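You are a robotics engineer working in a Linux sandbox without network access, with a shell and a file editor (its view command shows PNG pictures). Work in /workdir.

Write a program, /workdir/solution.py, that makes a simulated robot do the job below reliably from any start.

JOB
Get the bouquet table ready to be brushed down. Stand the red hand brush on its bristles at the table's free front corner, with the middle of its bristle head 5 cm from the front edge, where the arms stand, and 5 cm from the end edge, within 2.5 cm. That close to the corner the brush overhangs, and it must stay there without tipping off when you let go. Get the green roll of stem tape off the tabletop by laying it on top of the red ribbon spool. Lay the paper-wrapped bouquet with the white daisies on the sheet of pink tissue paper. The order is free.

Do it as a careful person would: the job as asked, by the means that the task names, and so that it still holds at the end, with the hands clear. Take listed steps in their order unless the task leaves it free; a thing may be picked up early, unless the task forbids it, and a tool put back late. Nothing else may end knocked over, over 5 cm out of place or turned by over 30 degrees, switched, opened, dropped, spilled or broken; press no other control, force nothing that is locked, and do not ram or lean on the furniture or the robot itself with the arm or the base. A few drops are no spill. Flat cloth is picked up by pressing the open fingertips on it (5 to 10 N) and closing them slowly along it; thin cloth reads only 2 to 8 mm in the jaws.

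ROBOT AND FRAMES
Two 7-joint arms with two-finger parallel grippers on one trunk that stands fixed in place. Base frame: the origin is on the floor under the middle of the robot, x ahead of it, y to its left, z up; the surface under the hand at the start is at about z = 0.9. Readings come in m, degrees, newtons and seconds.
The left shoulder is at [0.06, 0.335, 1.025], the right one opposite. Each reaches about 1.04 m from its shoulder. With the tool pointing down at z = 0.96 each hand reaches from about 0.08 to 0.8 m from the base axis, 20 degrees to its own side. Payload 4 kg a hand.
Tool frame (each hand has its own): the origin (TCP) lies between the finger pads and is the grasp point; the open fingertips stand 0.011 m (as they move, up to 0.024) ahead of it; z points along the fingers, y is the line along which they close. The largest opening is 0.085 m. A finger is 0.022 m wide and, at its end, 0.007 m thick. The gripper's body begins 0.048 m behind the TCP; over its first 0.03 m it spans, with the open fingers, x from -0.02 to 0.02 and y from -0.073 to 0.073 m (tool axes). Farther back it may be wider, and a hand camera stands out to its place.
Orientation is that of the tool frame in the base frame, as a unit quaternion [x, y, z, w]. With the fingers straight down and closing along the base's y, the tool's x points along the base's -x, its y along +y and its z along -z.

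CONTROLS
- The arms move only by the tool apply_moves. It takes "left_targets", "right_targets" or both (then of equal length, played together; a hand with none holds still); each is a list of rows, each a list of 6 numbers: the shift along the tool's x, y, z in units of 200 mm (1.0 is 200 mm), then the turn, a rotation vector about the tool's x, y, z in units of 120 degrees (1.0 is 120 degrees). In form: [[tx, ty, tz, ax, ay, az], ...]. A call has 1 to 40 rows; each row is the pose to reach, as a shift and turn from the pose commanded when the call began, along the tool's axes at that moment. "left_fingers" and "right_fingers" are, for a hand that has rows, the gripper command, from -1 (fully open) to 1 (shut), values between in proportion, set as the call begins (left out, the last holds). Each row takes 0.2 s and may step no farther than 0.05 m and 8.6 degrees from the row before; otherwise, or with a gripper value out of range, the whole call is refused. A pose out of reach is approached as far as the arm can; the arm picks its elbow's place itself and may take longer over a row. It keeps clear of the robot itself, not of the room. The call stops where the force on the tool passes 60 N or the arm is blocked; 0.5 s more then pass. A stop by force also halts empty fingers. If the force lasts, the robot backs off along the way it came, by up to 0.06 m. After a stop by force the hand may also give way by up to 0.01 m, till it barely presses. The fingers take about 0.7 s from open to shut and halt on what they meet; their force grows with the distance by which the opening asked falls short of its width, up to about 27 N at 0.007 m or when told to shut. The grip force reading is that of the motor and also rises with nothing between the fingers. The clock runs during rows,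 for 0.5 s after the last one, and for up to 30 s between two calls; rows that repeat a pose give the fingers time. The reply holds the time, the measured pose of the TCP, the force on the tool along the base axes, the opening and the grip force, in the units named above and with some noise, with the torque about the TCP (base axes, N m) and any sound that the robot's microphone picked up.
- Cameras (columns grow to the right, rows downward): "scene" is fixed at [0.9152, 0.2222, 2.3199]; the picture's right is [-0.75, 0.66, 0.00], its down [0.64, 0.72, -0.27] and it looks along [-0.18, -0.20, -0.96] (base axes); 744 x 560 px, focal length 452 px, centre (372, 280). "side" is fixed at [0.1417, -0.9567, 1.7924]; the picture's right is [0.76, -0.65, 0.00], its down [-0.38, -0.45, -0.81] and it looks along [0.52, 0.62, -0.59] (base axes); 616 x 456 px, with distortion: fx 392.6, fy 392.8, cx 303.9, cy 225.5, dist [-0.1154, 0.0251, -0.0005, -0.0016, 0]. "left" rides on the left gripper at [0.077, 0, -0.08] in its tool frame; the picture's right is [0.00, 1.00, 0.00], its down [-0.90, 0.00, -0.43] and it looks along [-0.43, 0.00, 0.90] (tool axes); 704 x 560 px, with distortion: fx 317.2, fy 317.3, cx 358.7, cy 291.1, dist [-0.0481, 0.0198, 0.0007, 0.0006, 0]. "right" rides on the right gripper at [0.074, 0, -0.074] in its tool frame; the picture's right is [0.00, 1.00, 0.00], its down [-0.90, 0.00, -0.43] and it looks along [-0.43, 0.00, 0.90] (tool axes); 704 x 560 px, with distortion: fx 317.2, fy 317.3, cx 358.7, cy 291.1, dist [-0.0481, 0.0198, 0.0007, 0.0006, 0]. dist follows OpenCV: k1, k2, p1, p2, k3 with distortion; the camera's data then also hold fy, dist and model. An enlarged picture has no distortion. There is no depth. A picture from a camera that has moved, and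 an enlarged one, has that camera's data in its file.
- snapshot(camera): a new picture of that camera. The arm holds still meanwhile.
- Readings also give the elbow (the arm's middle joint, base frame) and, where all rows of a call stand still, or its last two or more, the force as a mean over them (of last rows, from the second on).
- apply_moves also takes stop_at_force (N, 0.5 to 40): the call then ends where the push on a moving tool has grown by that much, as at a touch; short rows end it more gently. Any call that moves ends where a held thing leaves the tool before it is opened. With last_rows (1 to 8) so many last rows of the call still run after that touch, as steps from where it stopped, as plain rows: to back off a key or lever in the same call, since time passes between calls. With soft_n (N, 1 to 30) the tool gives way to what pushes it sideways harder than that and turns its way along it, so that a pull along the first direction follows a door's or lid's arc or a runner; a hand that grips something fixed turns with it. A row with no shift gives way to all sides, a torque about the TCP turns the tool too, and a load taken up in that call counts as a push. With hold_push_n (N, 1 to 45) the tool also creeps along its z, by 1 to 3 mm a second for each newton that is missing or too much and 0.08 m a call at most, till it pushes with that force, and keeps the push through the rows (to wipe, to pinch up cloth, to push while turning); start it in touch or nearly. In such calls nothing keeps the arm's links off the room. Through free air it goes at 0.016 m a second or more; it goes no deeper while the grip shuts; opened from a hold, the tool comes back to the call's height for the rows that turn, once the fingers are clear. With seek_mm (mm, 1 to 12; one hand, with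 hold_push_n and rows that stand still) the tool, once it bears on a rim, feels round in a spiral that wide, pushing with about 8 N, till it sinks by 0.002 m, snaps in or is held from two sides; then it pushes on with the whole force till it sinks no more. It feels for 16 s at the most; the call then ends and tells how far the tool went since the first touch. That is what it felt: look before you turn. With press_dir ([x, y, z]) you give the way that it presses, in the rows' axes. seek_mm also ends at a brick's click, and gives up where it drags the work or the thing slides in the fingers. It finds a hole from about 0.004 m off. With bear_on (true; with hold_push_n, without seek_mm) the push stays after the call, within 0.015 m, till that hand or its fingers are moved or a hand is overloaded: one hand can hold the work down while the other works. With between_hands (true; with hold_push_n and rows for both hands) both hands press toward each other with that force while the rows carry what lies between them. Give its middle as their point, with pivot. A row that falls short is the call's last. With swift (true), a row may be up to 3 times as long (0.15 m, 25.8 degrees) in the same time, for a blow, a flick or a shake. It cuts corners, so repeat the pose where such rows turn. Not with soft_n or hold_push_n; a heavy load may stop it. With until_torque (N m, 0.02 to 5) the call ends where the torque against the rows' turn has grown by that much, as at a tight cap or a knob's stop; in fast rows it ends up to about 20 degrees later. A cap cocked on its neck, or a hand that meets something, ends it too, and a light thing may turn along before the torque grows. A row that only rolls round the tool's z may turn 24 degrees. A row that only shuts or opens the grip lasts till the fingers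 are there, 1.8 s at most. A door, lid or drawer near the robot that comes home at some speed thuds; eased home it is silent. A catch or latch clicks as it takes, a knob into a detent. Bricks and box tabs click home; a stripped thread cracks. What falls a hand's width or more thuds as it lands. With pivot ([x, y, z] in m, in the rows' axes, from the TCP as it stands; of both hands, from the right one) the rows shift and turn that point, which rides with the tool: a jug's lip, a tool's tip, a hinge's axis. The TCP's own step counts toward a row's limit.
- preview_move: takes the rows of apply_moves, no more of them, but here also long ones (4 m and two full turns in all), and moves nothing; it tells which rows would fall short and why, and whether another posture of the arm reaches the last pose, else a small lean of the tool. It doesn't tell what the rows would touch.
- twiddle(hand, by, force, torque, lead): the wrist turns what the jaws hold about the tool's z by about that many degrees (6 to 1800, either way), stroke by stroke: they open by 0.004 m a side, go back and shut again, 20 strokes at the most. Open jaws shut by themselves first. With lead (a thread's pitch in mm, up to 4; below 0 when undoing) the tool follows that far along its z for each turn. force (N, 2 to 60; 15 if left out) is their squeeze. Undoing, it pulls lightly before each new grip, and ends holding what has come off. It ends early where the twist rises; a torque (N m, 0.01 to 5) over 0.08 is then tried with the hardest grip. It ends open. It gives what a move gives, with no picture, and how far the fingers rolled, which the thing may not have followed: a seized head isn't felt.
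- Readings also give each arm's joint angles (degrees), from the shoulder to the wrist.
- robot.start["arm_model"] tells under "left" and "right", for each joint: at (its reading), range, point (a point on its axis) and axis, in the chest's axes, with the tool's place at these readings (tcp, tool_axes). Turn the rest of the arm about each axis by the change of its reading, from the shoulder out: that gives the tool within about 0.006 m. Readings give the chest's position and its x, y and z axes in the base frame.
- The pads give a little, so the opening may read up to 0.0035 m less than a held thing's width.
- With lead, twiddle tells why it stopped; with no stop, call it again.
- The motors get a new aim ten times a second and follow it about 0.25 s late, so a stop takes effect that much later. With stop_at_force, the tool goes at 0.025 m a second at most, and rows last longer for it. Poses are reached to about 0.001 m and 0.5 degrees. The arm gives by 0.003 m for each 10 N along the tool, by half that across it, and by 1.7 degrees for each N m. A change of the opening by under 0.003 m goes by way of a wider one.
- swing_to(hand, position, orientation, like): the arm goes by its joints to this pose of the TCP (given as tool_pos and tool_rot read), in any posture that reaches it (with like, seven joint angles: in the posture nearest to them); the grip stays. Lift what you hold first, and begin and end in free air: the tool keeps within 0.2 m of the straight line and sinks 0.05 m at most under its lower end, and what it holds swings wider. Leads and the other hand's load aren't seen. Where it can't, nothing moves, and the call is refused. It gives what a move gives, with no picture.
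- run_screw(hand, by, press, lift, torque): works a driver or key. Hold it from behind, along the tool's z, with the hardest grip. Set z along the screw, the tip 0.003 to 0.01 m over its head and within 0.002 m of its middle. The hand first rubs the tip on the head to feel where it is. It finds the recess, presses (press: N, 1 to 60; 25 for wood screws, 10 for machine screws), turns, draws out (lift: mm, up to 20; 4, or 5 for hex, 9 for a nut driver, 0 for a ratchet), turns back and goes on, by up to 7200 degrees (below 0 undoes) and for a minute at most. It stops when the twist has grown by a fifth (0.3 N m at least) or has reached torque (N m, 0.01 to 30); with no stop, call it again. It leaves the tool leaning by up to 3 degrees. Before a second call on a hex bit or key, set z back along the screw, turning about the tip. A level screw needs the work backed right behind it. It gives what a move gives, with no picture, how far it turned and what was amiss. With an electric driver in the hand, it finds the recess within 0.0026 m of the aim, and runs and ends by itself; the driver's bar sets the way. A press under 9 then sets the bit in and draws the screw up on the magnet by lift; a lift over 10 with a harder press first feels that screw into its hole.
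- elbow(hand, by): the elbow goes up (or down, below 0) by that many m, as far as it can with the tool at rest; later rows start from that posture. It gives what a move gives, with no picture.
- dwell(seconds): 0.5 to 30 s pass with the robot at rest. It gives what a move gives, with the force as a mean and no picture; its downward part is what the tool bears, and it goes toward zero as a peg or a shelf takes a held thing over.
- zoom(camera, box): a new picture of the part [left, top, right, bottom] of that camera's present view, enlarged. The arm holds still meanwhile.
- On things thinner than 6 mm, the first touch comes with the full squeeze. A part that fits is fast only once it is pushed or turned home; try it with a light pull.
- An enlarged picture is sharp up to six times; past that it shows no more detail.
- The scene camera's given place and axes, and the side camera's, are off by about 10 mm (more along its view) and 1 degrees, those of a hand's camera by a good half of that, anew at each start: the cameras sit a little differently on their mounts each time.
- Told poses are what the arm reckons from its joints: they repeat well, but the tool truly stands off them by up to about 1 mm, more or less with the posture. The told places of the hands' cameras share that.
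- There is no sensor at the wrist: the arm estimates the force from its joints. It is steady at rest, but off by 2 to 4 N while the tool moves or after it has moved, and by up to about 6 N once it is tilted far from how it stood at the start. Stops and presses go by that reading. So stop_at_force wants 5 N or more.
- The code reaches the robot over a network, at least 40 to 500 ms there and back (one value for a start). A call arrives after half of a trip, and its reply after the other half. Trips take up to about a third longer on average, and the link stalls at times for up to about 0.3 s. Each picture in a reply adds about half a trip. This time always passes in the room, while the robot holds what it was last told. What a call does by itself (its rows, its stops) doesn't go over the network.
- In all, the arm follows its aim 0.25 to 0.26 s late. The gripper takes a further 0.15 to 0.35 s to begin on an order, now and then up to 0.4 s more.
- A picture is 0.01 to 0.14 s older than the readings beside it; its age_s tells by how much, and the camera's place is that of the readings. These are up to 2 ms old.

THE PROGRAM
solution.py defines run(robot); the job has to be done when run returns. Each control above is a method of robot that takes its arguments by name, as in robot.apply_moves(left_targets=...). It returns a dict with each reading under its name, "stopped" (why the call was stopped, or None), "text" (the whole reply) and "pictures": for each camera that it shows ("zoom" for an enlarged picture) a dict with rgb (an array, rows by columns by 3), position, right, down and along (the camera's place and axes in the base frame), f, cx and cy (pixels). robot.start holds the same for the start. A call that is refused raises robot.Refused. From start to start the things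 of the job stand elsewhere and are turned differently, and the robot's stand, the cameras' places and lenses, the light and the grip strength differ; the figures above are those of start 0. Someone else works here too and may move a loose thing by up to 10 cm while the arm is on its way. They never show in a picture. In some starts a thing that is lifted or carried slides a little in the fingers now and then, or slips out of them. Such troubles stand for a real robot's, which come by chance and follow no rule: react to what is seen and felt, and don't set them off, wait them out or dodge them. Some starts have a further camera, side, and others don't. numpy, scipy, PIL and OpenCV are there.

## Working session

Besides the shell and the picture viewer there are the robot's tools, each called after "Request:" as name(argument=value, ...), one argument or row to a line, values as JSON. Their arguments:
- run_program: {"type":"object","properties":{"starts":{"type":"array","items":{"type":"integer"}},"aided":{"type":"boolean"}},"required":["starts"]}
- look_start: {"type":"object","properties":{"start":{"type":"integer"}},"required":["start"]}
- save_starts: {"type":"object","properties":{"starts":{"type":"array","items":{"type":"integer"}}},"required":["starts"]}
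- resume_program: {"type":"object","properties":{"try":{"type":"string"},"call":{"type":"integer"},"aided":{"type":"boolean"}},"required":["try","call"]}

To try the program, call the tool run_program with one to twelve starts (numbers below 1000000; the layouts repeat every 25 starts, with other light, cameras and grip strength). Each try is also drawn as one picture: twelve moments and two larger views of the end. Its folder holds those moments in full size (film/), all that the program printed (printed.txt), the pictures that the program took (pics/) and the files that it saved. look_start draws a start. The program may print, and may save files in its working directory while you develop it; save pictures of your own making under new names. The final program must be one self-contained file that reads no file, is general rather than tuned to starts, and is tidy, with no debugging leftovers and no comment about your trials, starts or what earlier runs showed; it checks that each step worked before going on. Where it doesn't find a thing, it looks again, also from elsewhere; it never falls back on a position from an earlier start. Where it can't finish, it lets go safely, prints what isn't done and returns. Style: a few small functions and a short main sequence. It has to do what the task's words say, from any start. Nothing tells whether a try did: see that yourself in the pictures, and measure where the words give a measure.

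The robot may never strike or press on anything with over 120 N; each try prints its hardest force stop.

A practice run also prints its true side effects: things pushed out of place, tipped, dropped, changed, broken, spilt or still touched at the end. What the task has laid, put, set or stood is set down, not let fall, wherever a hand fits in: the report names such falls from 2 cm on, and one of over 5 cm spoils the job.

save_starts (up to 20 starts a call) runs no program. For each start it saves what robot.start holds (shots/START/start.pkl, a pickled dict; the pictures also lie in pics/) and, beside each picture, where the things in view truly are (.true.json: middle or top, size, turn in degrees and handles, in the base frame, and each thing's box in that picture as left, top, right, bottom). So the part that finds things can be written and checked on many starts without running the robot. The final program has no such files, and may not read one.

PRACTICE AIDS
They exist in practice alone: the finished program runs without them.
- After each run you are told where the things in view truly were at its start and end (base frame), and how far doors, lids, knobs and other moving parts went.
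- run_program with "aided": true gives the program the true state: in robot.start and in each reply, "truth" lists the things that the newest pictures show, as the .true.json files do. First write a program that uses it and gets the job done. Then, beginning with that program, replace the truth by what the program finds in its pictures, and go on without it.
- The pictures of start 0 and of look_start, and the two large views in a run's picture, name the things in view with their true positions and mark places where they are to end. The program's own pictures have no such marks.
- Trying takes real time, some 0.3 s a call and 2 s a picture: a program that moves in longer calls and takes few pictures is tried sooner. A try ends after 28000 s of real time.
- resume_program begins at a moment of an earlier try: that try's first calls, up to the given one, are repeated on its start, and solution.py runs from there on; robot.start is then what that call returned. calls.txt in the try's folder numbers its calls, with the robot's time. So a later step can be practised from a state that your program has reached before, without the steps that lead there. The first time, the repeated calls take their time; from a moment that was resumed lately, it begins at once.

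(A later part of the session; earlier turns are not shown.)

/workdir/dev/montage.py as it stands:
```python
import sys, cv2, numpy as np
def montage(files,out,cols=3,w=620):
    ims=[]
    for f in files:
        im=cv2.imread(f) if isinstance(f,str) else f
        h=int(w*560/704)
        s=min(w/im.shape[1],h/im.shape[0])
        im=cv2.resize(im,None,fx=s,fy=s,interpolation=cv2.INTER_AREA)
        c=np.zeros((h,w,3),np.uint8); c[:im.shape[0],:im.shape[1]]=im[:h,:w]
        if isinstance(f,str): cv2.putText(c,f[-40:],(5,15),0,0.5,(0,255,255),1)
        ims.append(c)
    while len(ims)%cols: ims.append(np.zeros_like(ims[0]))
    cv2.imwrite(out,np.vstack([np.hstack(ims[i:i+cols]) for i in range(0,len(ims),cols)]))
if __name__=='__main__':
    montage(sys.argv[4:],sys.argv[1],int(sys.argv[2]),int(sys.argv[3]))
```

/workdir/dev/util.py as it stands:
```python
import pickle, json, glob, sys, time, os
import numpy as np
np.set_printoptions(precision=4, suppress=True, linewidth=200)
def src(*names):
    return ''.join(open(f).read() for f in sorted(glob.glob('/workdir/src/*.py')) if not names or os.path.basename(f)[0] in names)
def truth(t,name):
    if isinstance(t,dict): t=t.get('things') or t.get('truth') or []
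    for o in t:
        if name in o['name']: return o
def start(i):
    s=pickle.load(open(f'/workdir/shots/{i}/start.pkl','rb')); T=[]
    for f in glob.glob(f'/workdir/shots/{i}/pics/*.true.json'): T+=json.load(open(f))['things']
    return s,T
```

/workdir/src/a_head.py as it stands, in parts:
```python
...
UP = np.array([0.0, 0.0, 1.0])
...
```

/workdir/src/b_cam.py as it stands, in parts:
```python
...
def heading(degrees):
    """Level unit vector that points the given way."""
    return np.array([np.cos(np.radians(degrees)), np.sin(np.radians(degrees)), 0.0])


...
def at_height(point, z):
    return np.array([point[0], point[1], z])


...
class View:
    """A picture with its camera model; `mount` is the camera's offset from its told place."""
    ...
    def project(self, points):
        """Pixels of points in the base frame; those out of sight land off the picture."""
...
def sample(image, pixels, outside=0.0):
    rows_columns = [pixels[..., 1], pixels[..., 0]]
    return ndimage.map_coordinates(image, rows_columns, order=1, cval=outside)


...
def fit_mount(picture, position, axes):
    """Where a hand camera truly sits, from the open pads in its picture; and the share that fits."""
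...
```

Request:
run_program(
  starts=[0,5,8,9],
  aided=true,
)

```text
start 0: the program ran to its end; ended at 115 s after 63 calls; force stops 0; side effects: none; picture: runs/005_start0/film.png
truly, at the start (base frame, m): hand brush middle [0.54, 0.439, 0.939], turned 90.0 degrees; bouquet table middle [0.735, -0.26, 0.45], turned -90.0 degrees; stem tape middle [0.442, 0.277, 0.906], turned -68.0 degrees; new ribbon spool middle [0.672, 0.341, 0.92], turned -173.0 degrees; wrapped daisy bouquet middle [0.976, -0.459, 1.028], turned -90.0 degrees; tissue paper middle [0.52, 0.0, 0.9], its own corners [[0.36, 0.2, 0.9], [0.36, -0.2, 0.9], [0.68, -0.2, 0.9], [0.68, 0.2, 0.9]], 100% lying open
truly, at the end (base frame, m): hand brush middle [0.383, 0.541, 0.939], turned 110.0 degrees; bouquet table middle [0.735, -0.26, 0.45], turned -90.0 degrees; stem tape middle [0.673, 0.341, 0.946], turned -68.0 degrees; new ribbon spool middle [0.672, 0.341, 0.92], turned -173.0 degrees; wrapped daisy bouquet middle [0.523, 0.037, 1.032], turned -1.0 degrees; tissue paper middle [0.52, 0.0, 0.9], its own corners [[0.36, 0.2, 0.9], [0.36, -0.2, 0.9], [0.68, -0.2, 0.9], [0.68, 0.2, 0.9]], 100% lying open

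start 5: the program ran to its end; ended at 126 s after 63 calls; force stops 0; side effects: none; picture: runs/005_start5/film.png
truly, at the start (base frame, m): hand brush middle [0.39, 0.289, 0.939], turned 90.0 degrees; bouquet table middle [0.585, -0.41, 0.45], turned -90.0 degrees; stem tape middle [0.269, 0.122, 0.906], turned 57.0 degrees; new ribbon spool middle [0.496, 0.18, 0.92], turned -65.0 degrees; wrapped daisy bouquet middle [0.826, -0.609, 1.028], turned -90.0 degrees; tissue paper middle [0.37, -0.15, 0.9], its own corners [[0.21, 0.05, 0.9], [0.21, -0.35, 0.9], [0.53, -0.35, 0.9], [0.53, 0.05, 0.9]], 100% lying open; box lid middle [0.67, 0.38, 0.972], turned -78.0 degrees; tape dispenser middle [0.65, 0.15, 0.936], turned -75.0 degrees; gift box middle [0.67, 0.38, 0.936], turned -78.0 degrees
truly, at the end (base frame, m): hand brush middle [0.233, 0.391, 0.939], turned 110.0 degrees; bouquet table middle [0.585, -0.41, 0.45], turned -90.0 degrees; stem tape middle [0.496, 0.179, 0.946], turned 57.0 degrees; new ribbon spool middle [0.496, 0.18, 0.92], turned -65.0 degrees; wrapped daisy bouquet middle [0.377, -0.111, 1.031], turned -3.0 degrees; tissue paper middle [0.371, -0.15, 0.9], its own corners [[0.21, 0.048, 0.9], [0.213, -0.352, 0.9], [0.533, -0.348, 0.9], [0.53, 0.05, 0.9]], 100% lying open; box lid middle [0.67, 0.38, 0.972], turned -78.0 degrees

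start 8: the program ran to its end; ended at 159 s after 80 calls; force stops 0; side effects: none; picture: runs/005_start8/film.png
truly, at the start (base frame, m): hand brush middle [0.39, 0.389, 0.939], turned 90.0 degrees; bouquet table middle [0.585, -0.31, 0.45], turned -90.0 degrees; stem tape middle [0.222, 0.278, 0.906], turned -152.0 degrees; new ribbon spool middle [0.504, 0.311, 0.92], turned -166.0 degrees; wrapped daisy bouquet middle [0.826, -0.509, 1.028], turned -90.0 degrees; tissue paper middle [0.37, -0.05, 0.9], its own corners [[0.21, 0.15, 0.9], [0.21, -0.25, 0.9], [0.53, -0.25, 0.9], [0.53, 0.15, 0.9]], 100% lying open; box lid middle [0.67, 0.48, 0.972], turned -78.0 degrees; gift box middle [0.67, 0.48, 0.936], turned -78.0 degrees; tape dispenser middle [0.65, 0.25, 0.936], turned -75.0 degrees
truly, at the end (base frame, m): hand brush middle [0.234, 0.492, 0.939], turned 110.0 degrees; bouquet table middle [0.585, -0.31, 0.45], turned -90.0 degrees; stem tape middle [0.504, 0.311, 0.946], turned -152.0 degrees; new ribbon spool middle [0.504, 0.311, 0.92], turned -166.0 degrees; wrapped daisy bouquet middle [0.374, -0.012, 1.031], turned -1.0 degrees; tissue paper middle [0.37, -0.05, 0.9], its own corners [[0.21, 0.15, 0.9], [0.21, -0.25, 0.9], [0.53, -0.25, 0.9], [0.53, 0.15, 0.9]], 100% lying open

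start 9: the program ran to its end; ended at 118 s after 63 calls; force stops 0; side effects: none; picture: runs/005_start9/film.png
truly, at the start (base frame, m): hand brush middle [0.39, 0.489, 0.939], turned 90.0 degrees; bouquet table middle [0.585, -0.21, 0.45], turned -90.0 degrees; stem tape middle [0.314, 0.349, 0.906], turned 108.0 degrees; new ribbon spool middle [0.496, 0.532, 0.92], turned -89.0 degrees; wrapped daisy bouquet middle [0.826, -0.408, 1.028], turned -90.0 degrees; tissue paper middle [0.37, 0.05, 0.9], its own corners [[0.21, 0.25, 0.9], [0.21, -0.15, 0.9], [0.53, -0.15, 0.9], [0.53, 0.25, 0.9]], 100% lying open; box lid middle [0.67, 0.58, 0.972], turned -78.0 degrees; tape dispenser middle [0.65, 0.35, 0.936], turned -75.0 degrees; gift box middle [0.67, 0.58, 0.936], turned -78.0 degrees
truly, at the end (base frame, m): hand brush middle [0.233, 0.591, 0.939], turned 110.0 degrees; bouquet table middle [0.585, -0.21, 0.45], turned -90.0 degrees; stem tape middle [0.497, 0.532, 0.946], turned 108.0 degrees; new ribbon spool middle [0.496, 0.532, 0.92], turned -89.0 degrees; wrapped daisy bouquet middle [0.378, 0.089, 1.031], turned -3.0 degrees; tissue paper middle [0.37, 0.05, 0.9], its own corners [[0.21, 0.25, 0.9], [0.21, -0.15, 0.9], [0.53, -0.15, 0.9], [0.53, 0.25, 0.9]], 100% lying open
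truly, parts that move: leaf shine spray trigger turns from 0 (shut) to 20 (open) degrees: -0 at the start, -0 to -0 on the way, -0 at the end
```

```bash
cd /workdir; sed 's/ q \[[^]]*\]//' runs/005_start8/log.txt | grep -v snapshot | cut -c1-190; for s in 0 5 9; do echo == $s; grep -E "stopped|reach|sound|heard" runs/005_start$s/log.txt | sed 's/ q \[[^]]*\]//'| cut -c1-110; done
```

```text
1 swing l 10.3 [0.3119, 0.4208, 1.3262] F [-1.1, 0.7, 1.5] w 0.0851 
3 preview_move left hand would fall short: row 1 (row 1: the arm would meet the robot's body; short by 0.048 m and 1.0 degrees; no clear posture reaches the last pose from here; it does with
4 preview_move every row is in reach
5 apply l 15.6 [0.3902, 0.4145, 1.1003] F [-0.8, 0.0, -0.5] w 0.0851 
7 apply l 18.1 [0.3903, 0.4145, 1.1005] F [-0.6, -0.1, -0.6] w 0.0605  left_mean force: [-0.46, 0.08, -0.55] right_mean force: [-0.67, 0.32, 2.14]
8 apply l 19.4 [0.3903, 0.414, 1.0147] F [-0.2, 1.6, 1.0] w 0.0605 
10 apply l 20.6 [0.3904, 0.4141, 1.0152] F [-0.9, 1.1, 0.9] w 0.0605 
11 apply l 23.6 [0.3895, 0.4131, 0.9703] F [-0.5, 2.1, 0.9] w 0.0605 
12 apply l 25.8 [0.3894, 0.4131, 0.9705] F [-0.8, 2.0, 0.6] w 0.0361  left_mean force: [-0.63, 2.03, 0.53] right_mean force: [-0.66, 0.68, 0.46]
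      > hand brush [0.39, 0.389, 0.939] 90.0 1 0.9
13 apply l 27.4 [0.3903, 0.4146, 0.9897] F [0.1, -0.1, -1.6] w 0.0361 
      > hand brush [0.391, 0.391, 0.958] 90.0 1 0.919
14 apply l 30.0 [0.2841, 0.4782, 0.9891] F [-0.3, 0.7, 1.3] w 0.0 stopped in row 10 (left hand): the held thing left the tool; the commanded pose is now the measured one stopped in row 10 (l
      > hand brush [0.364, 0.408, 0.939] 94.0 0 0.9
16 apply l 32.4 [0.2843, 0.478, 0.9891] F [-0.7, 0.3, 1.3] w 0.0599  left_mean force: [-0.7, 0.29, 1.21] right_mean force: [-1.51, 1.06, -2.2]
17 apply l 34.1 [0.2844, 0.4782, 1.1194] F [0.1, -0.2, -0.1] w 0.0605 
18 apply l 35.8 [0.2844, 0.4782, 1.1192] F [-0.4, -0.4, 0.1] w 0.0851  left_mean force: [-0.38, -0.27, 0.1] right_mean force: [-1.66, 1.77, -0.99]
20 apply l 41.3 [0.312, 0.4197, 1.3265] F [-0.6, 0.3, 0.3] w 0.0851 
22 apply l 46.3 [0.3627, 0.4338, 1.0999] F [0.7, 0.5, 1.3] w 0.0851 
24 apply l 48.8 [0.3626, 0.4337, 1.1001] F [1.3, 0.1, 1.8] w 0.0605  left_mean force: [1.27, 0.11, 1.65] right_mean force: [0.33, 1.35, 0.24]
25 apply l 50.1 [0.3622, 0.4327, 1.0143] F [-0.5, -1.7, 0.6] w 0.0599 
27 apply l 51.4 [0.3622, 0.4328, 1.0158] F [-0.4, -1.3, 0.2] w 0.0605 
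28 apply l 54.4 [0.3628, 0.433, 0.9697] F [-0.4, 0.8, 0.4] w 0.0599 
29 apply l 56.6 [0.3626, 0.4329, 0.9699] F [-0.6, 1.3, 0.1] w 0.0361  left_mean force: [-0.57, 1.28, 0.36] right_mean force: [-0.9, 0.46, 0.21]
30 apply l 58.1 [0.3626, 0.4333, 0.9904] F [-0.5, 0.6, -3.5] w 0.0361 
      > hand brush [0.365, 0.409, 0.959] 94.0 0 0.92
31 apply l 61.3 [0.2238, 0.514, 0.9897] F [0.1, -0.3, -2.3] w 0.0361 
      > hand brush [0.233, 0.492, 0.959] 110.0 0 0.92
33 apply l 64.5 [0.2249, 0.5148, 0.97] F [0.0, 1.3, -2.7] w 0.0361 stopped in row 11 (left hand): the force on the tool changed by as much as was asked; the commanded pose now l stopped in r
      > hand brush [0.234, 0.492, 0.939] 110.0 0 0.9
34 apply l 66.0 [0.225, 0.5147, 0.9701] F [0.9, 1.0, 0.2] w 0.0605  left_mean force: [0.58, 1.09, -0.59] right_mean force: [-0.31, 0.3, -0.73]
35 apply l 67.8 [0.2247, 0.5151, 1.1] F [-0.2, -0.3, -0.1] w 0.0605 
36 apply l 69.3 [0.2246, 0.5152, 1.0998] F [-0.5, 0.1, 0.0] w 0.0851  left_mean force: [-0.41, 0.1, 0.09] right_mean force: [-1.25, -0.48, -0.94]
38 apply l 75.0 [0.3126, 0.4203, 1.3264] F [-1.9, 0.7, -1.7] w 0.0851 
40 apply l 78.8 [0.2226, 0.2778, 1.0192] F [-0.1, -0.4, 1.8] w 0.0851 
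42 apply l 81.2 [0.2221, 0.2784, 0.9499] F [0.0, 1.9, -0.4] w 0.0851 
      > stem tape [0.243, 0.226, 0.907] -155.0 0 0.9
      > stem tape [0.249, 0.211, 0.906] -155.0 0 0.9
44 apply l 86.5 [0.2485, 0.211, 0.9197] F [-0.1, 2.9, -0.9] w 0.0851 
45 apply l 88.5 [0.2493, 0.2107, 0.9206] F [-0.2, 2.5, -0.3] w 0.0652  left_mean force: [-0.05, 2.5, -0.56] right_mean force: [-0.93, -0.03, 0.06]
46 apply l 90.5 [0.249, 0.2108, 1.0099] F [0.7, 1.9, -1.4] w 0.0652 
      > stem tape [0.249, 0.211, 0.993] -153.0 0 0.986
47 apply l 93.4 [0.4447, 0.3111, 1.0096] F [-0.4, 0.0, 0.5] w 0.0652 
      > stem tape [0.444, 0.311, 0.993] -153.0 0 0.986
49 apply l 95.5 [0.5035, 0.3108, 0.975] F [-0.5, -0.3, -0.7] w 0.0652 
      > stem tape [0.503, 0.311, 0.958] -153.0 0 0.951
51 apply l 98.2 [0.5043, 0.3111, 0.9636] F [0.0, 0.6, 0.6] w 0.0652 stopped in row 8 (left hand): the force on the tool changed by as much as was asked; the commanded pose now li stopped in 
      > stem tape [0.504, 0.311, 0.947] -152.0 0 0.94
52 apply l 99.8 [0.5044, 0.311, 0.9636] F [0.2, 0.6, 0.0] w 0.0851  left_mean force: [0.1, 0.62, 0.3] right_mean force: [-1.61, 1.39, 1.06]
53 apply l 101.3 [0.5035, 0.3105, 1.0638] F [0.0, 0.6, -1.7] w 0.0851 
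55 apply l 104.8 [0.3142, 0.4208, 1.3269] F [-1.0, -0.7, 0.2] w 0.0851 
57 swing r 111.8 [0.4547, -0.4496, 1.3396] F [0.1, 0.8, -0.3] w 0.0851 
59 apply r 114.2 [0.4551, -0.4496, 1.3393] F [1.1, 1.1, 0.6] w 0.0283  left_mean force: [-1.48, 0.91, 1.02] right_mean force: [0.84, 1.08, 0.29]
60 apply r 118.4 [0.6181, -0.4966, 1.2311] F [0.1, 1.4, 1.7] w 0.0283 
62 apply r 120.2 [0.674, -0.4966, 1.189] F [0.2, 0.6, 2.0] w 0.0283 
64 apply r 124.6 [0.7311, -0.4972, 1.1492] F [-2.1, 0.8, 1.0] w 0.0283 
65 apply r 127.1 [0.7307, -0.4966, 1.1479] F [-0.6, 1.1, -0.6] w 0.0081  left_mean force: [-1.27, 0.45, -0.6] right_mean force: [-1.45, 1.24, 0.83]
67 apply r 129.2 [0.7304, -0.4966, 1.1751] F [-0.9, 0.2, -6.6] w 0.0081 
      > aisy bouquet [0.827, -0.508, 1.055] -90.0 1 0.921
68 apply r 138.7 [0.3593, -0.1098, 1.173] F [-0.5, -0.3, -2.7] w 0.0073 
      > aisy bouquet [0.374, -0.012, 1.053] -1.0 1 0.919
70 apply l 144.3 [0.4008, 0.3016, 1.3105] F [0.5, 0.8, 0.7] w 0.0851 
72 apply r 147.6 [0.3591, -0.1104, 1.15] F [-1.4, -0.2, -1.8] w 0.0073 stopped in row 11 (right hand): the force on the tool changed by as much as was asked; the commanded pose now  stopped 
      > aisy bouquet [0.374, -0.012, 1.031] -1.0 0 0.9
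73 apply r 149.3 [0.359, -0.1103, 1.1503] F [0.0, -0.6, 1.6] w 0.0277  left_mean force: [0.35, 0.98, 0.46] right_mean force: [-1.48, -0.65, 1.07]
75 apply r 152.8 [0.3579, -0.2238, 1.232] F [-1.1, -0.4, 0.5] w 0.0277 
78 apply r 155.0 [0.3575, -0.2229, 1.3122] F [-3.2, -1.1, 1.5] w 0.0277 
79 apply r 158.8 [0.3516, -0.3676, 1.3569] F [-1.2, -0.3, 1.4] w 0.0277  right hand out of reach, appro: row 13 (row 13: joint 6 at its end (1 is at the shoulder); short by 0.008 m and 3.0 d
== 0
3 preview_move left hand would fall short: row 1 (row 1: the arm would meet the robot's body; short by 0.05 m 
4 preview_move every row is in reach
16 apply l 30.9 [0.375, 0.5645, 0.9702] F [-1.9, 0.0, -2.1] w 0.0359 stopped in row 10 (left hand): the force 
34 apply l 58.8 [0.6723, 0.3413, 0.961] F [-1.4, 0.5, 1.1] w 0.0656 stopped in row 8 (left hand): the force on
55 apply r 104.6 [0.5084, -0.0602, 1.1498] F [-1.5, -1.2, -4.1] w 0.0076 stopped in row 13 (right hand): the f
== 5
3 preview_move left hand would fall short: row 1 (row 1: the arm would meet the robot's body; short by 0.05 m 
4 preview_move every row is in reach
16 apply l 32.3 [0.2248, 0.4145, 0.9692] F [0.7, -0.8, -3.0] w 0.036 stopped in row 11 (left hand): the force 
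34 apply l 63.7 [0.4963, 0.1794, 0.9612] F [0.6, -0.1, 2.1] w 0.0659 stopped in row 9 (left hand): the force o
55 apply r 115.0 [0.3568, -0.2101, 1.1546] F [-2.9, 0.2, -4.2] w 0.005 stopped in row 10 (right hand): the for
62 apply r 125.6 [0.3544, -0.366, 1.3411] F [-1.3, 1.4, -0.3] w 0.0281  right hand out of reach, appro: row 9 
== 9
3 preview_move left hand would fall short: row 1 (row 1: the arm would meet the robot's body; short by 0.05 m 
4 preview_move every row is in reach
16 apply l 29.7 [0.2251, 0.6137, 0.9757] F [-1.4, 0.9, -1.5] w 0.036 stopped in row 8 (left hand): the force o
34 apply l 57.1 [0.4956, 0.5314, 0.9606] F [-0.3, -0.9, 1.4] w 0.066 stopped in row 8 (left hand): the force o
53 apply l 100.9 [0.4011, 0.3231, 1.3115] F [-1.4, 0.2, 0.5] w 0.0852  left hand out of reach, approa: row 18 
55 apply r 103.8 [0.3578, -0.0103, 1.152] F [1.2, -0.1, -2.2] w 0.006 stopped in row 12 (right hand): the forc
```

View /workdir/runs/005_start8/film.png

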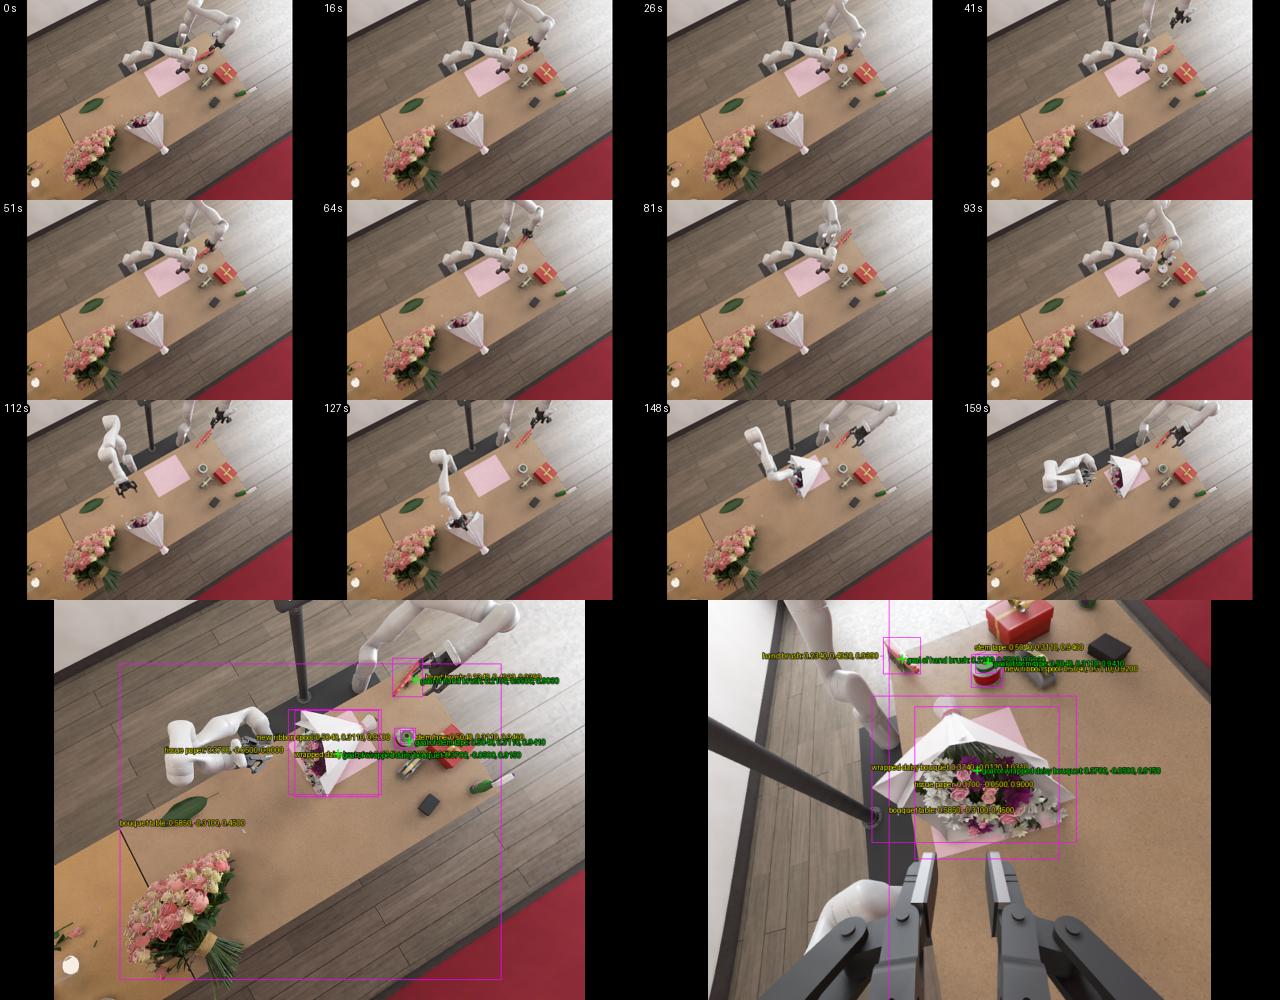

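```bash
cd /workdir; python3 dev/montage.py pics/m.png 5 390 $(ls runs/005_start9/pics/*.png | grep -v 000_); grep -A1 -E "^(1[3-7]|5[0-6]) " runs/005_start9/log.txt | sed 's/ q \[.*//' | cut -c1-100;  grep -A1 -E "^(5[0-7]) " runs/005_start5/log.txt | sed 's/ q \[.*//' | cut -c1-100
```

```text
13 apply l 24.1 [0.3903, 0.5137, 0.9908] F [-0.4, 0.1, -4.2] w 0.036
      > hand brush [0.39, 0.489, 0.96] 89.0 1 0.92
14 apply l 27.4 [0.2233, 0.6147, 0.9895] F [1.8, -1.0, -1.2] w 0.036
      > hand brush [0.232, 0.591, 0.954] 110.0 3 0.908
15 snapshot left
16 apply l 29.7 [0.2251, 0.6137, 0.9757] F [-1.4, 0.9, -1.5] w 0.036
      > hand brush [0.233, 0.59, 0.939] 110.0 0 0.9
17 apply l 31.1 [0.225, 0.6145, 0.9759] F [-0.7, 0.7, 1.0] w 0.0605
18 apply l 32.6 [0.2246, 0.6153, 1.1057] F [-1.0, -0.4, -0.6] w 0.0605
--
50 apply r 85.7 [0.7296, -0.3955, 1.1744] F [0.0, -1.2, -4.9] w 0.0072
      > aisy bouquet [0.827, -0.409, 1.055] -90.0 0 0.922
51 apply r 94.5 [0.3559, -0.0121, 1.175] F [1.8, -0.8, -6.1] w 0.006
      > aisy bouquet [0.375, 0.087, 1.054] -3.0 1 0.915
52 snapshot right
53 apply l 100.9 [0.4011, 0.3231, 1.3115] F [-1.4, 0.2, 0.5] w 0.0852
      > aisy bouquet [0.375, 0.086, 1.054] -3.0 2 0.915
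54 snapshot left
55 apply r 103.8 [0.3578, -0.0103, 1.152] F [1.2, -0.1, -2.2] w 0.006
      > aisy bouquet [0.378, 0.089, 1.032] -3.0 1 0.897
56 apply r 105.2 [0.3573, -0.0113, 1.1521] F [1.9, -0.8, 1.5] w 0.0281
      > aisy bouquet [0.378, 0.089, 1.031] -3.0 0 0.9
50 apply r 97.2 [0.7306, -0.5963, 1.1745] F [0.2, 0.7, -4.2] w 0.0076
      > aisy bouquet [0.827, -0.608, 1.056] -89.0 1 0.921
51 apply r 106.0 [0.3565, -0.2112, 1.1733] F [-0.4, -0.4, -7.0] w 0.005
      > aisy bouquet [0.376, -0.112, 1.052] -4.0 3 0.908
52 snapshot right
53 apply l 111.8 [0.3996, 0.2887, 1.3106] F [0.7, -1.0, -3.9] w 0.0853
54 snapshot left
55 apply r 115.0 [0.3568, -0.2101, 1.1546] F [-2.9, 0.2, -4.2] w 0.005
      > aisy bouquet [0.378, -0.112, 1.034] -4.0 2 0.891
56 apply r 116.6 [0.3567, -0.2101, 1.1547] F [-1.0, 1.2, 0.6] w 0.0281
      > aisy bouquet [0.377, -0.111, 1.031] -3.0 0 0.9
57 snapshot right
58 apply r 120.2 [0.3571, -0.3233, 1.2368] F [-1.8, 0.3, -1.7] w 0.0281
```

View /workdir/pics/m.png

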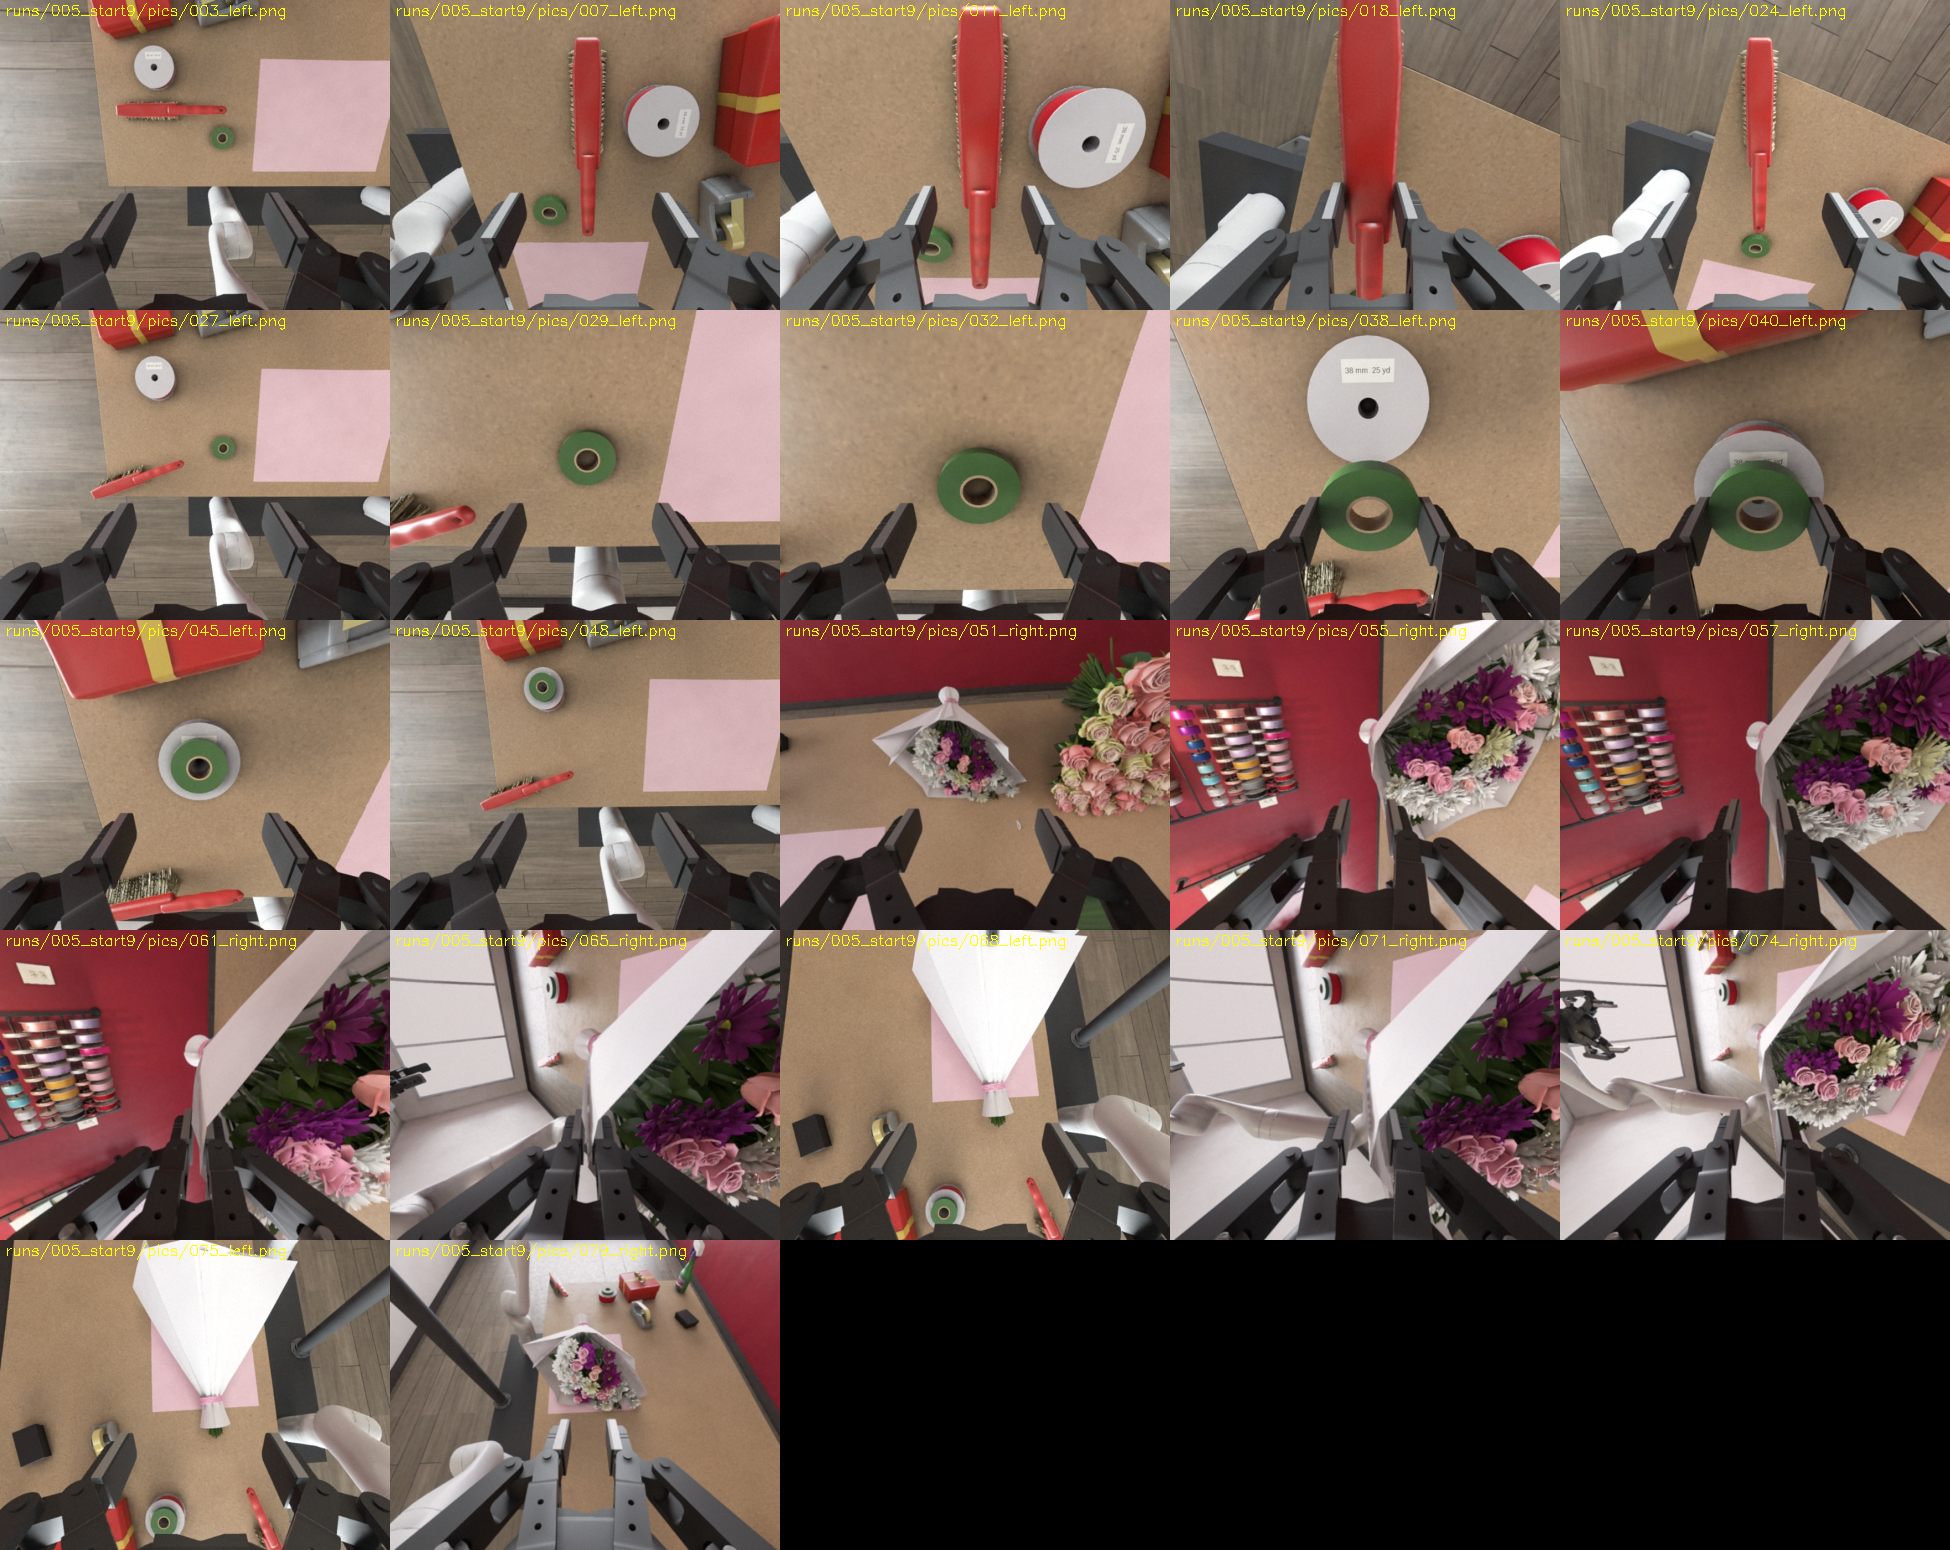

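```bash
cd /workdir; cat >> dev/util.py <<'E'
_MC={}
def mounts(d):
    "hand camera mounts of a run folder or a shots folder"
    f=d+'/mounts.pkl'
    if not os.path.exists(f.replace('/','_').join(['/workdir/dev/cache/',''])):
        s=pickle.load(open(d+'/start.pkl','rb'))
        m={h:fit_mount(s['pictures'][h],np.array(s[h+'_tool_pos']),Rotation.from_quat(s[h+'_tool_rot']).as_matrix())[0] for h in('left','right')}
        pickle.dump(m,open('/workdir/dev/cache/'+f.replace('/','_'),'wb'))
    return pickle.load(open('/workdir/dev/cache/'+f.replace('/','_'),'rb'))
def frames(pattern,side,starts=False):
    "yields (name, picture, mount, reading, truth)"
    if starts:
        for d in sorted(glob.glob('shots/*'),key=lambda d:int(d[6:])):
            s,T=start(int(d[6:])); yield d,s['pictures'][side],mounts(d)[side],s,T
    for f in sorted(glob.glob(f'runs/{pattern}/p*_{side}.pkl')):
        o=pickle.load(open(f,'rb')); yield f[5:-4],o['pictures'][side],mounts(os.path.dirname(f))[side],o['reading'],o['truth']
E
mkdir -p dev/cache; cat > dev/col.py <<'E'
exec(open('dev/util.py').read()); exec(src('a','b'))
np.set_printoptions(precision=2)
S={}
for n,pic,m,rd,T in frames('005*','left',True):
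    v=View(pic,m); im=np.log(cv2.GaussianBlur(v.rgb.astype(np.float32),(0,0),1)+8)
    C=lambda k:np.array(truth(T,k)['centre']); ring=np.array([heading(a) for a in range(0,360,10)])
    co=C('table')+[-.425,.914,.45]; t=np.linspace(0.03,.3,30)[:,None]
    P=dict(table=np.r_[co+[.1,-.15,0]+ring*.04,co+[.3,-.25,0]+ring*.1],edge=co+[0,-.015,0]+t*[1,0,0],floorY=co+[0,.015,0]+t*[1,0,0],floorX=co+[-.015,0,0]+t*[0,-.3,0],tape=C('stem tape')+[0,0,.006]+ring*.024,spool=C('spool')+[0,0,.02]+ring*.044,brush=C('brush')+[0,0,.03]+(t-.165)*.9*heading(truth(T,'brush')['yaw']),tissue=C('tissue')+[0,.1,0]+ring*.07)
    o={}
    for k,p in P.items():
        uv=v.project(p); uv=uv[(uv[:,0]>0)&(uv[:,0]<703)&(uv[:,1]>0)&(uv[:,1]<335)]
        if len(uv)>14:
            c=np.array([sample(im[...,j],uv) for j in range(3)]); o[k]=np.median([c[0]-c[1],c[1]-c[2],c.max(0)],axis=1)
    if 'table' in o:
        for k in o: S.setdefault(k,[]).append(np.r_[o[k],o[k]-o['table']])
for k,a in S.items():
    print(k,len(a)); print(np.percentile(a,[2,50,98],axis=0))
E
python3 dev/col.py
python3 - <<'E'
import cv2,glob,numpy as np
f=lambda s,n:cv2.imread(f'/workdir/runs/005_start{s}/pics/{n}_right.png')
cv2.imwrite('/workdir/pics/m.png',np.hstack([cv2.resize(f(0,'055')[:440,320:],None,fx=2,fy=2,interpolation=cv2.INTER_CUBIC),cv2.resize(f(0,'074')[:440,320:],None,fx=2,fy=2,interpolation=cv2.INTER_CUBIC)]))
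E
```

```text
table 57
[[0.14 0.17 4.93 0.   0.   0.  ]
 [0.19 0.22 5.21 0.   0.   0.  ]
 [0.22 0.25 5.37 0.   0.   0.  ]]
edge 33
[[ 0.12  0.14  4.99 -0.04 -0.05 -0.02]
 [ 0.17  0.21  5.27 -0.02 -0.02  0.04]
 [ 0.2   0.24  5.39 -0.01 -0.    0.07]]
floorY 30
[[ 0.03  0.02  4.72 -0.12 -0.16 -0.32]
 [ 0.09  0.09  5.05 -0.1  -0.13 -0.17]
 [ 0.15  0.13  5.32 -0.07 -0.1   0.01]]
floorX 19
[[ 0.02  0.01  4.53 -0.16 -0.19 -0.75]
 [ 0.08  0.12  5.01 -0.1  -0.12 -0.23]
 [ 0.13  0.17  5.21 -0.07 -0.08 -0.08]]
tape 32
[[-0.32  0.39  4.59 -0.48  0.16 -0.48]
 [-0.23  0.43  4.81 -0.41  0.21 -0.4 ]
 [-0.14  0.51  4.98 -0.33  0.28 -0.29]]
tissue 27
[[ 0.16 -0.06  5.21 -0.03 -0.25  0.15]
 [ 0.2  -0.01  5.44  0.   -0.23  0.22]
 [ 0.21  0.01  5.56  0.04 -0.19  0.28]]
spool 30
[[ 0.01 -0.01  5.04 -0.15 -0.22  0.01]
 [ 0.06  0.02  5.32 -0.14 -0.2   0.12]
 [ 0.08  0.04  5.48 -0.09 -0.15  0.2 ]]
brush 31
[[ 0.84  0.04  5.03  0.66 -0.16  0.03]
 [ 0.93  0.08  5.33  0.73 -0.15  0.08]
 [ 0.99  0.11  5.46  0.81 -0.13  0.14]][ WARN:0@0.009] global loadsave.cpp:275 findDecoder imread_('/workdir/runs/005_start0/pics/055_right.png'): can't open/read file: check file path/integrity
Traceback (most recent call last):
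  File "<stdin>", line 3, in <module>
TypeError: 'NoneType' object is not subscriptable
```

View /workdir/pics/m.png

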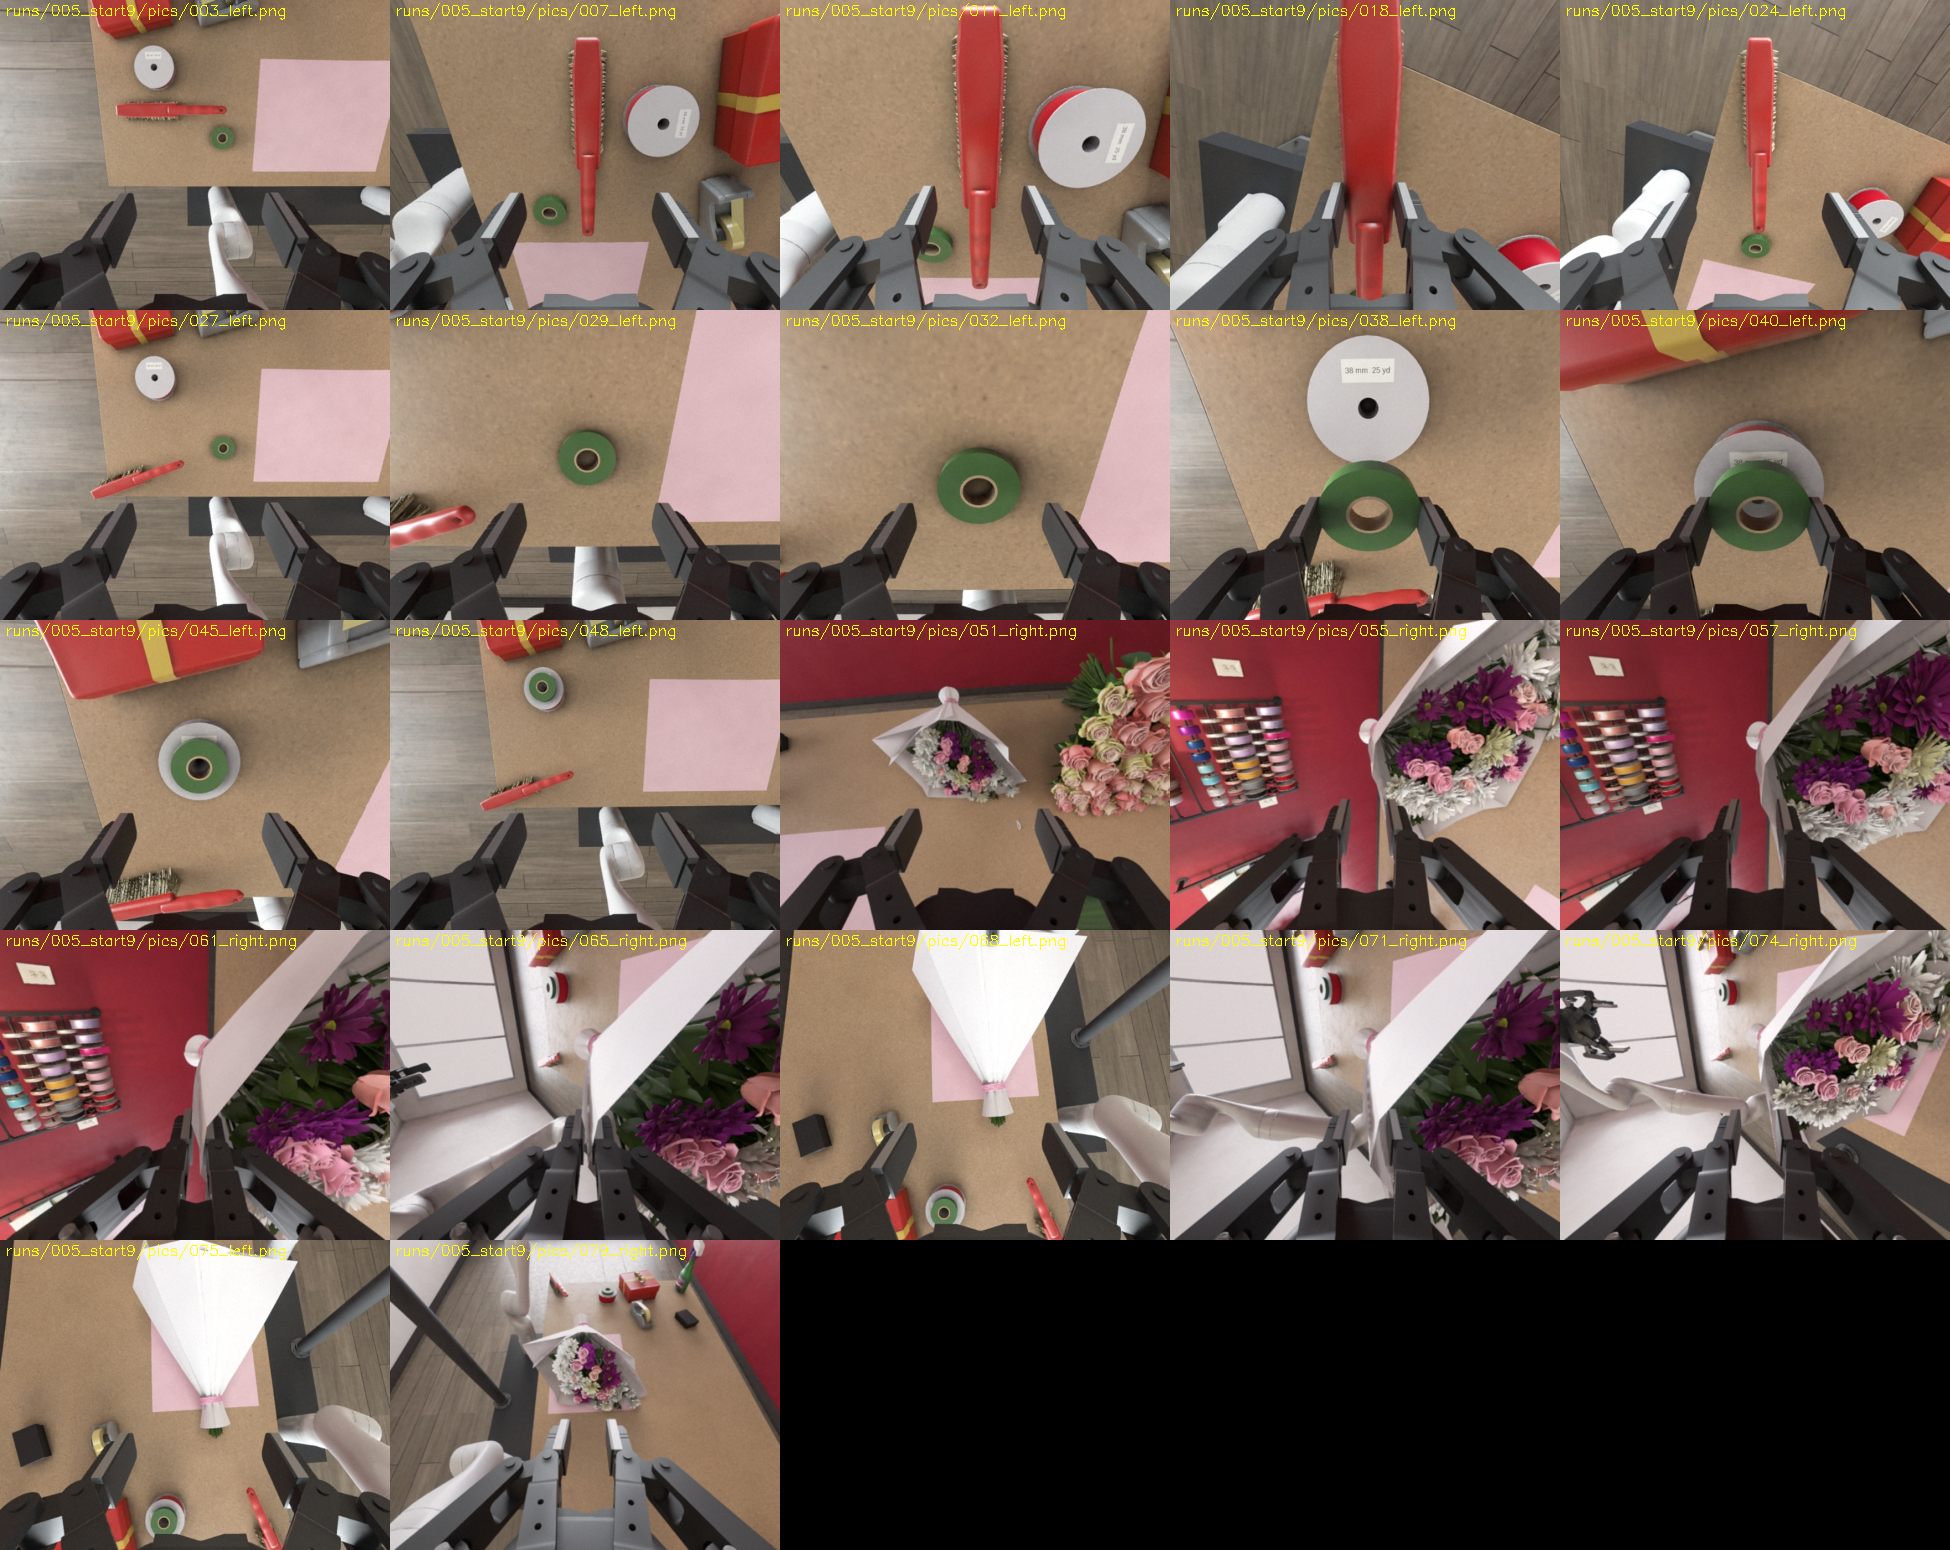

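```bash
cd /workdir; cat > dev/meas.py <<'E'
exec(open('dev/util.py').read()); exec(src('a','b'))
out=[]
for n,pic,m,rd,T in list(frames('005_start9','left'))[1:2]+list(frames('005_start0','left'))[0:2]+list(frames('x','left',True))[0:3:2]:
    v=View(pic,m); b=truth(T,'brush'); d=heading(b['yaw']); e=heading(b['yaw']+90)
    u=np.arange(-.17,.17,.0005); w=np.arange(-.05,.05,.0005)
    if 'shots' in n: P=at_height(b['centre'],.94)+u[None,:,None]*d-w[:,None,None]*UP+0.018*e
    else: P=at_height(b['centre'],.965)+u[None,:,None]*d+w[:,None,None]*e
    im=cv2.remap(v.rgb,v.project(P).astype(np.float32),None,cv2.INTER_LINEAR)[...,::-1].copy()
    for k in range(0,680,20): cv2.line(im,(k,0),(k,12 if k==340 else 5),(255,255,255))
    for k in range(0,200,20): cv2.line(im,(0,k),(12 if k==100 else 5,k),(255,255,255))
    out.append(im)
cv2.imwrite('pics/brush.png',np.vstack(out))
F=[f for f in frames('005_start0','right')]
cv2.imwrite('pics/face.png',np.hstack([cv2.resize(F[k][1]['rgb'][:440,320:,::-1],None,fx=2,fy=2,interpolation=cv2.INTER_CUBIC) for k in (1,6)]))
E
python3 dev/meas.py
```

```text
(no output)
```

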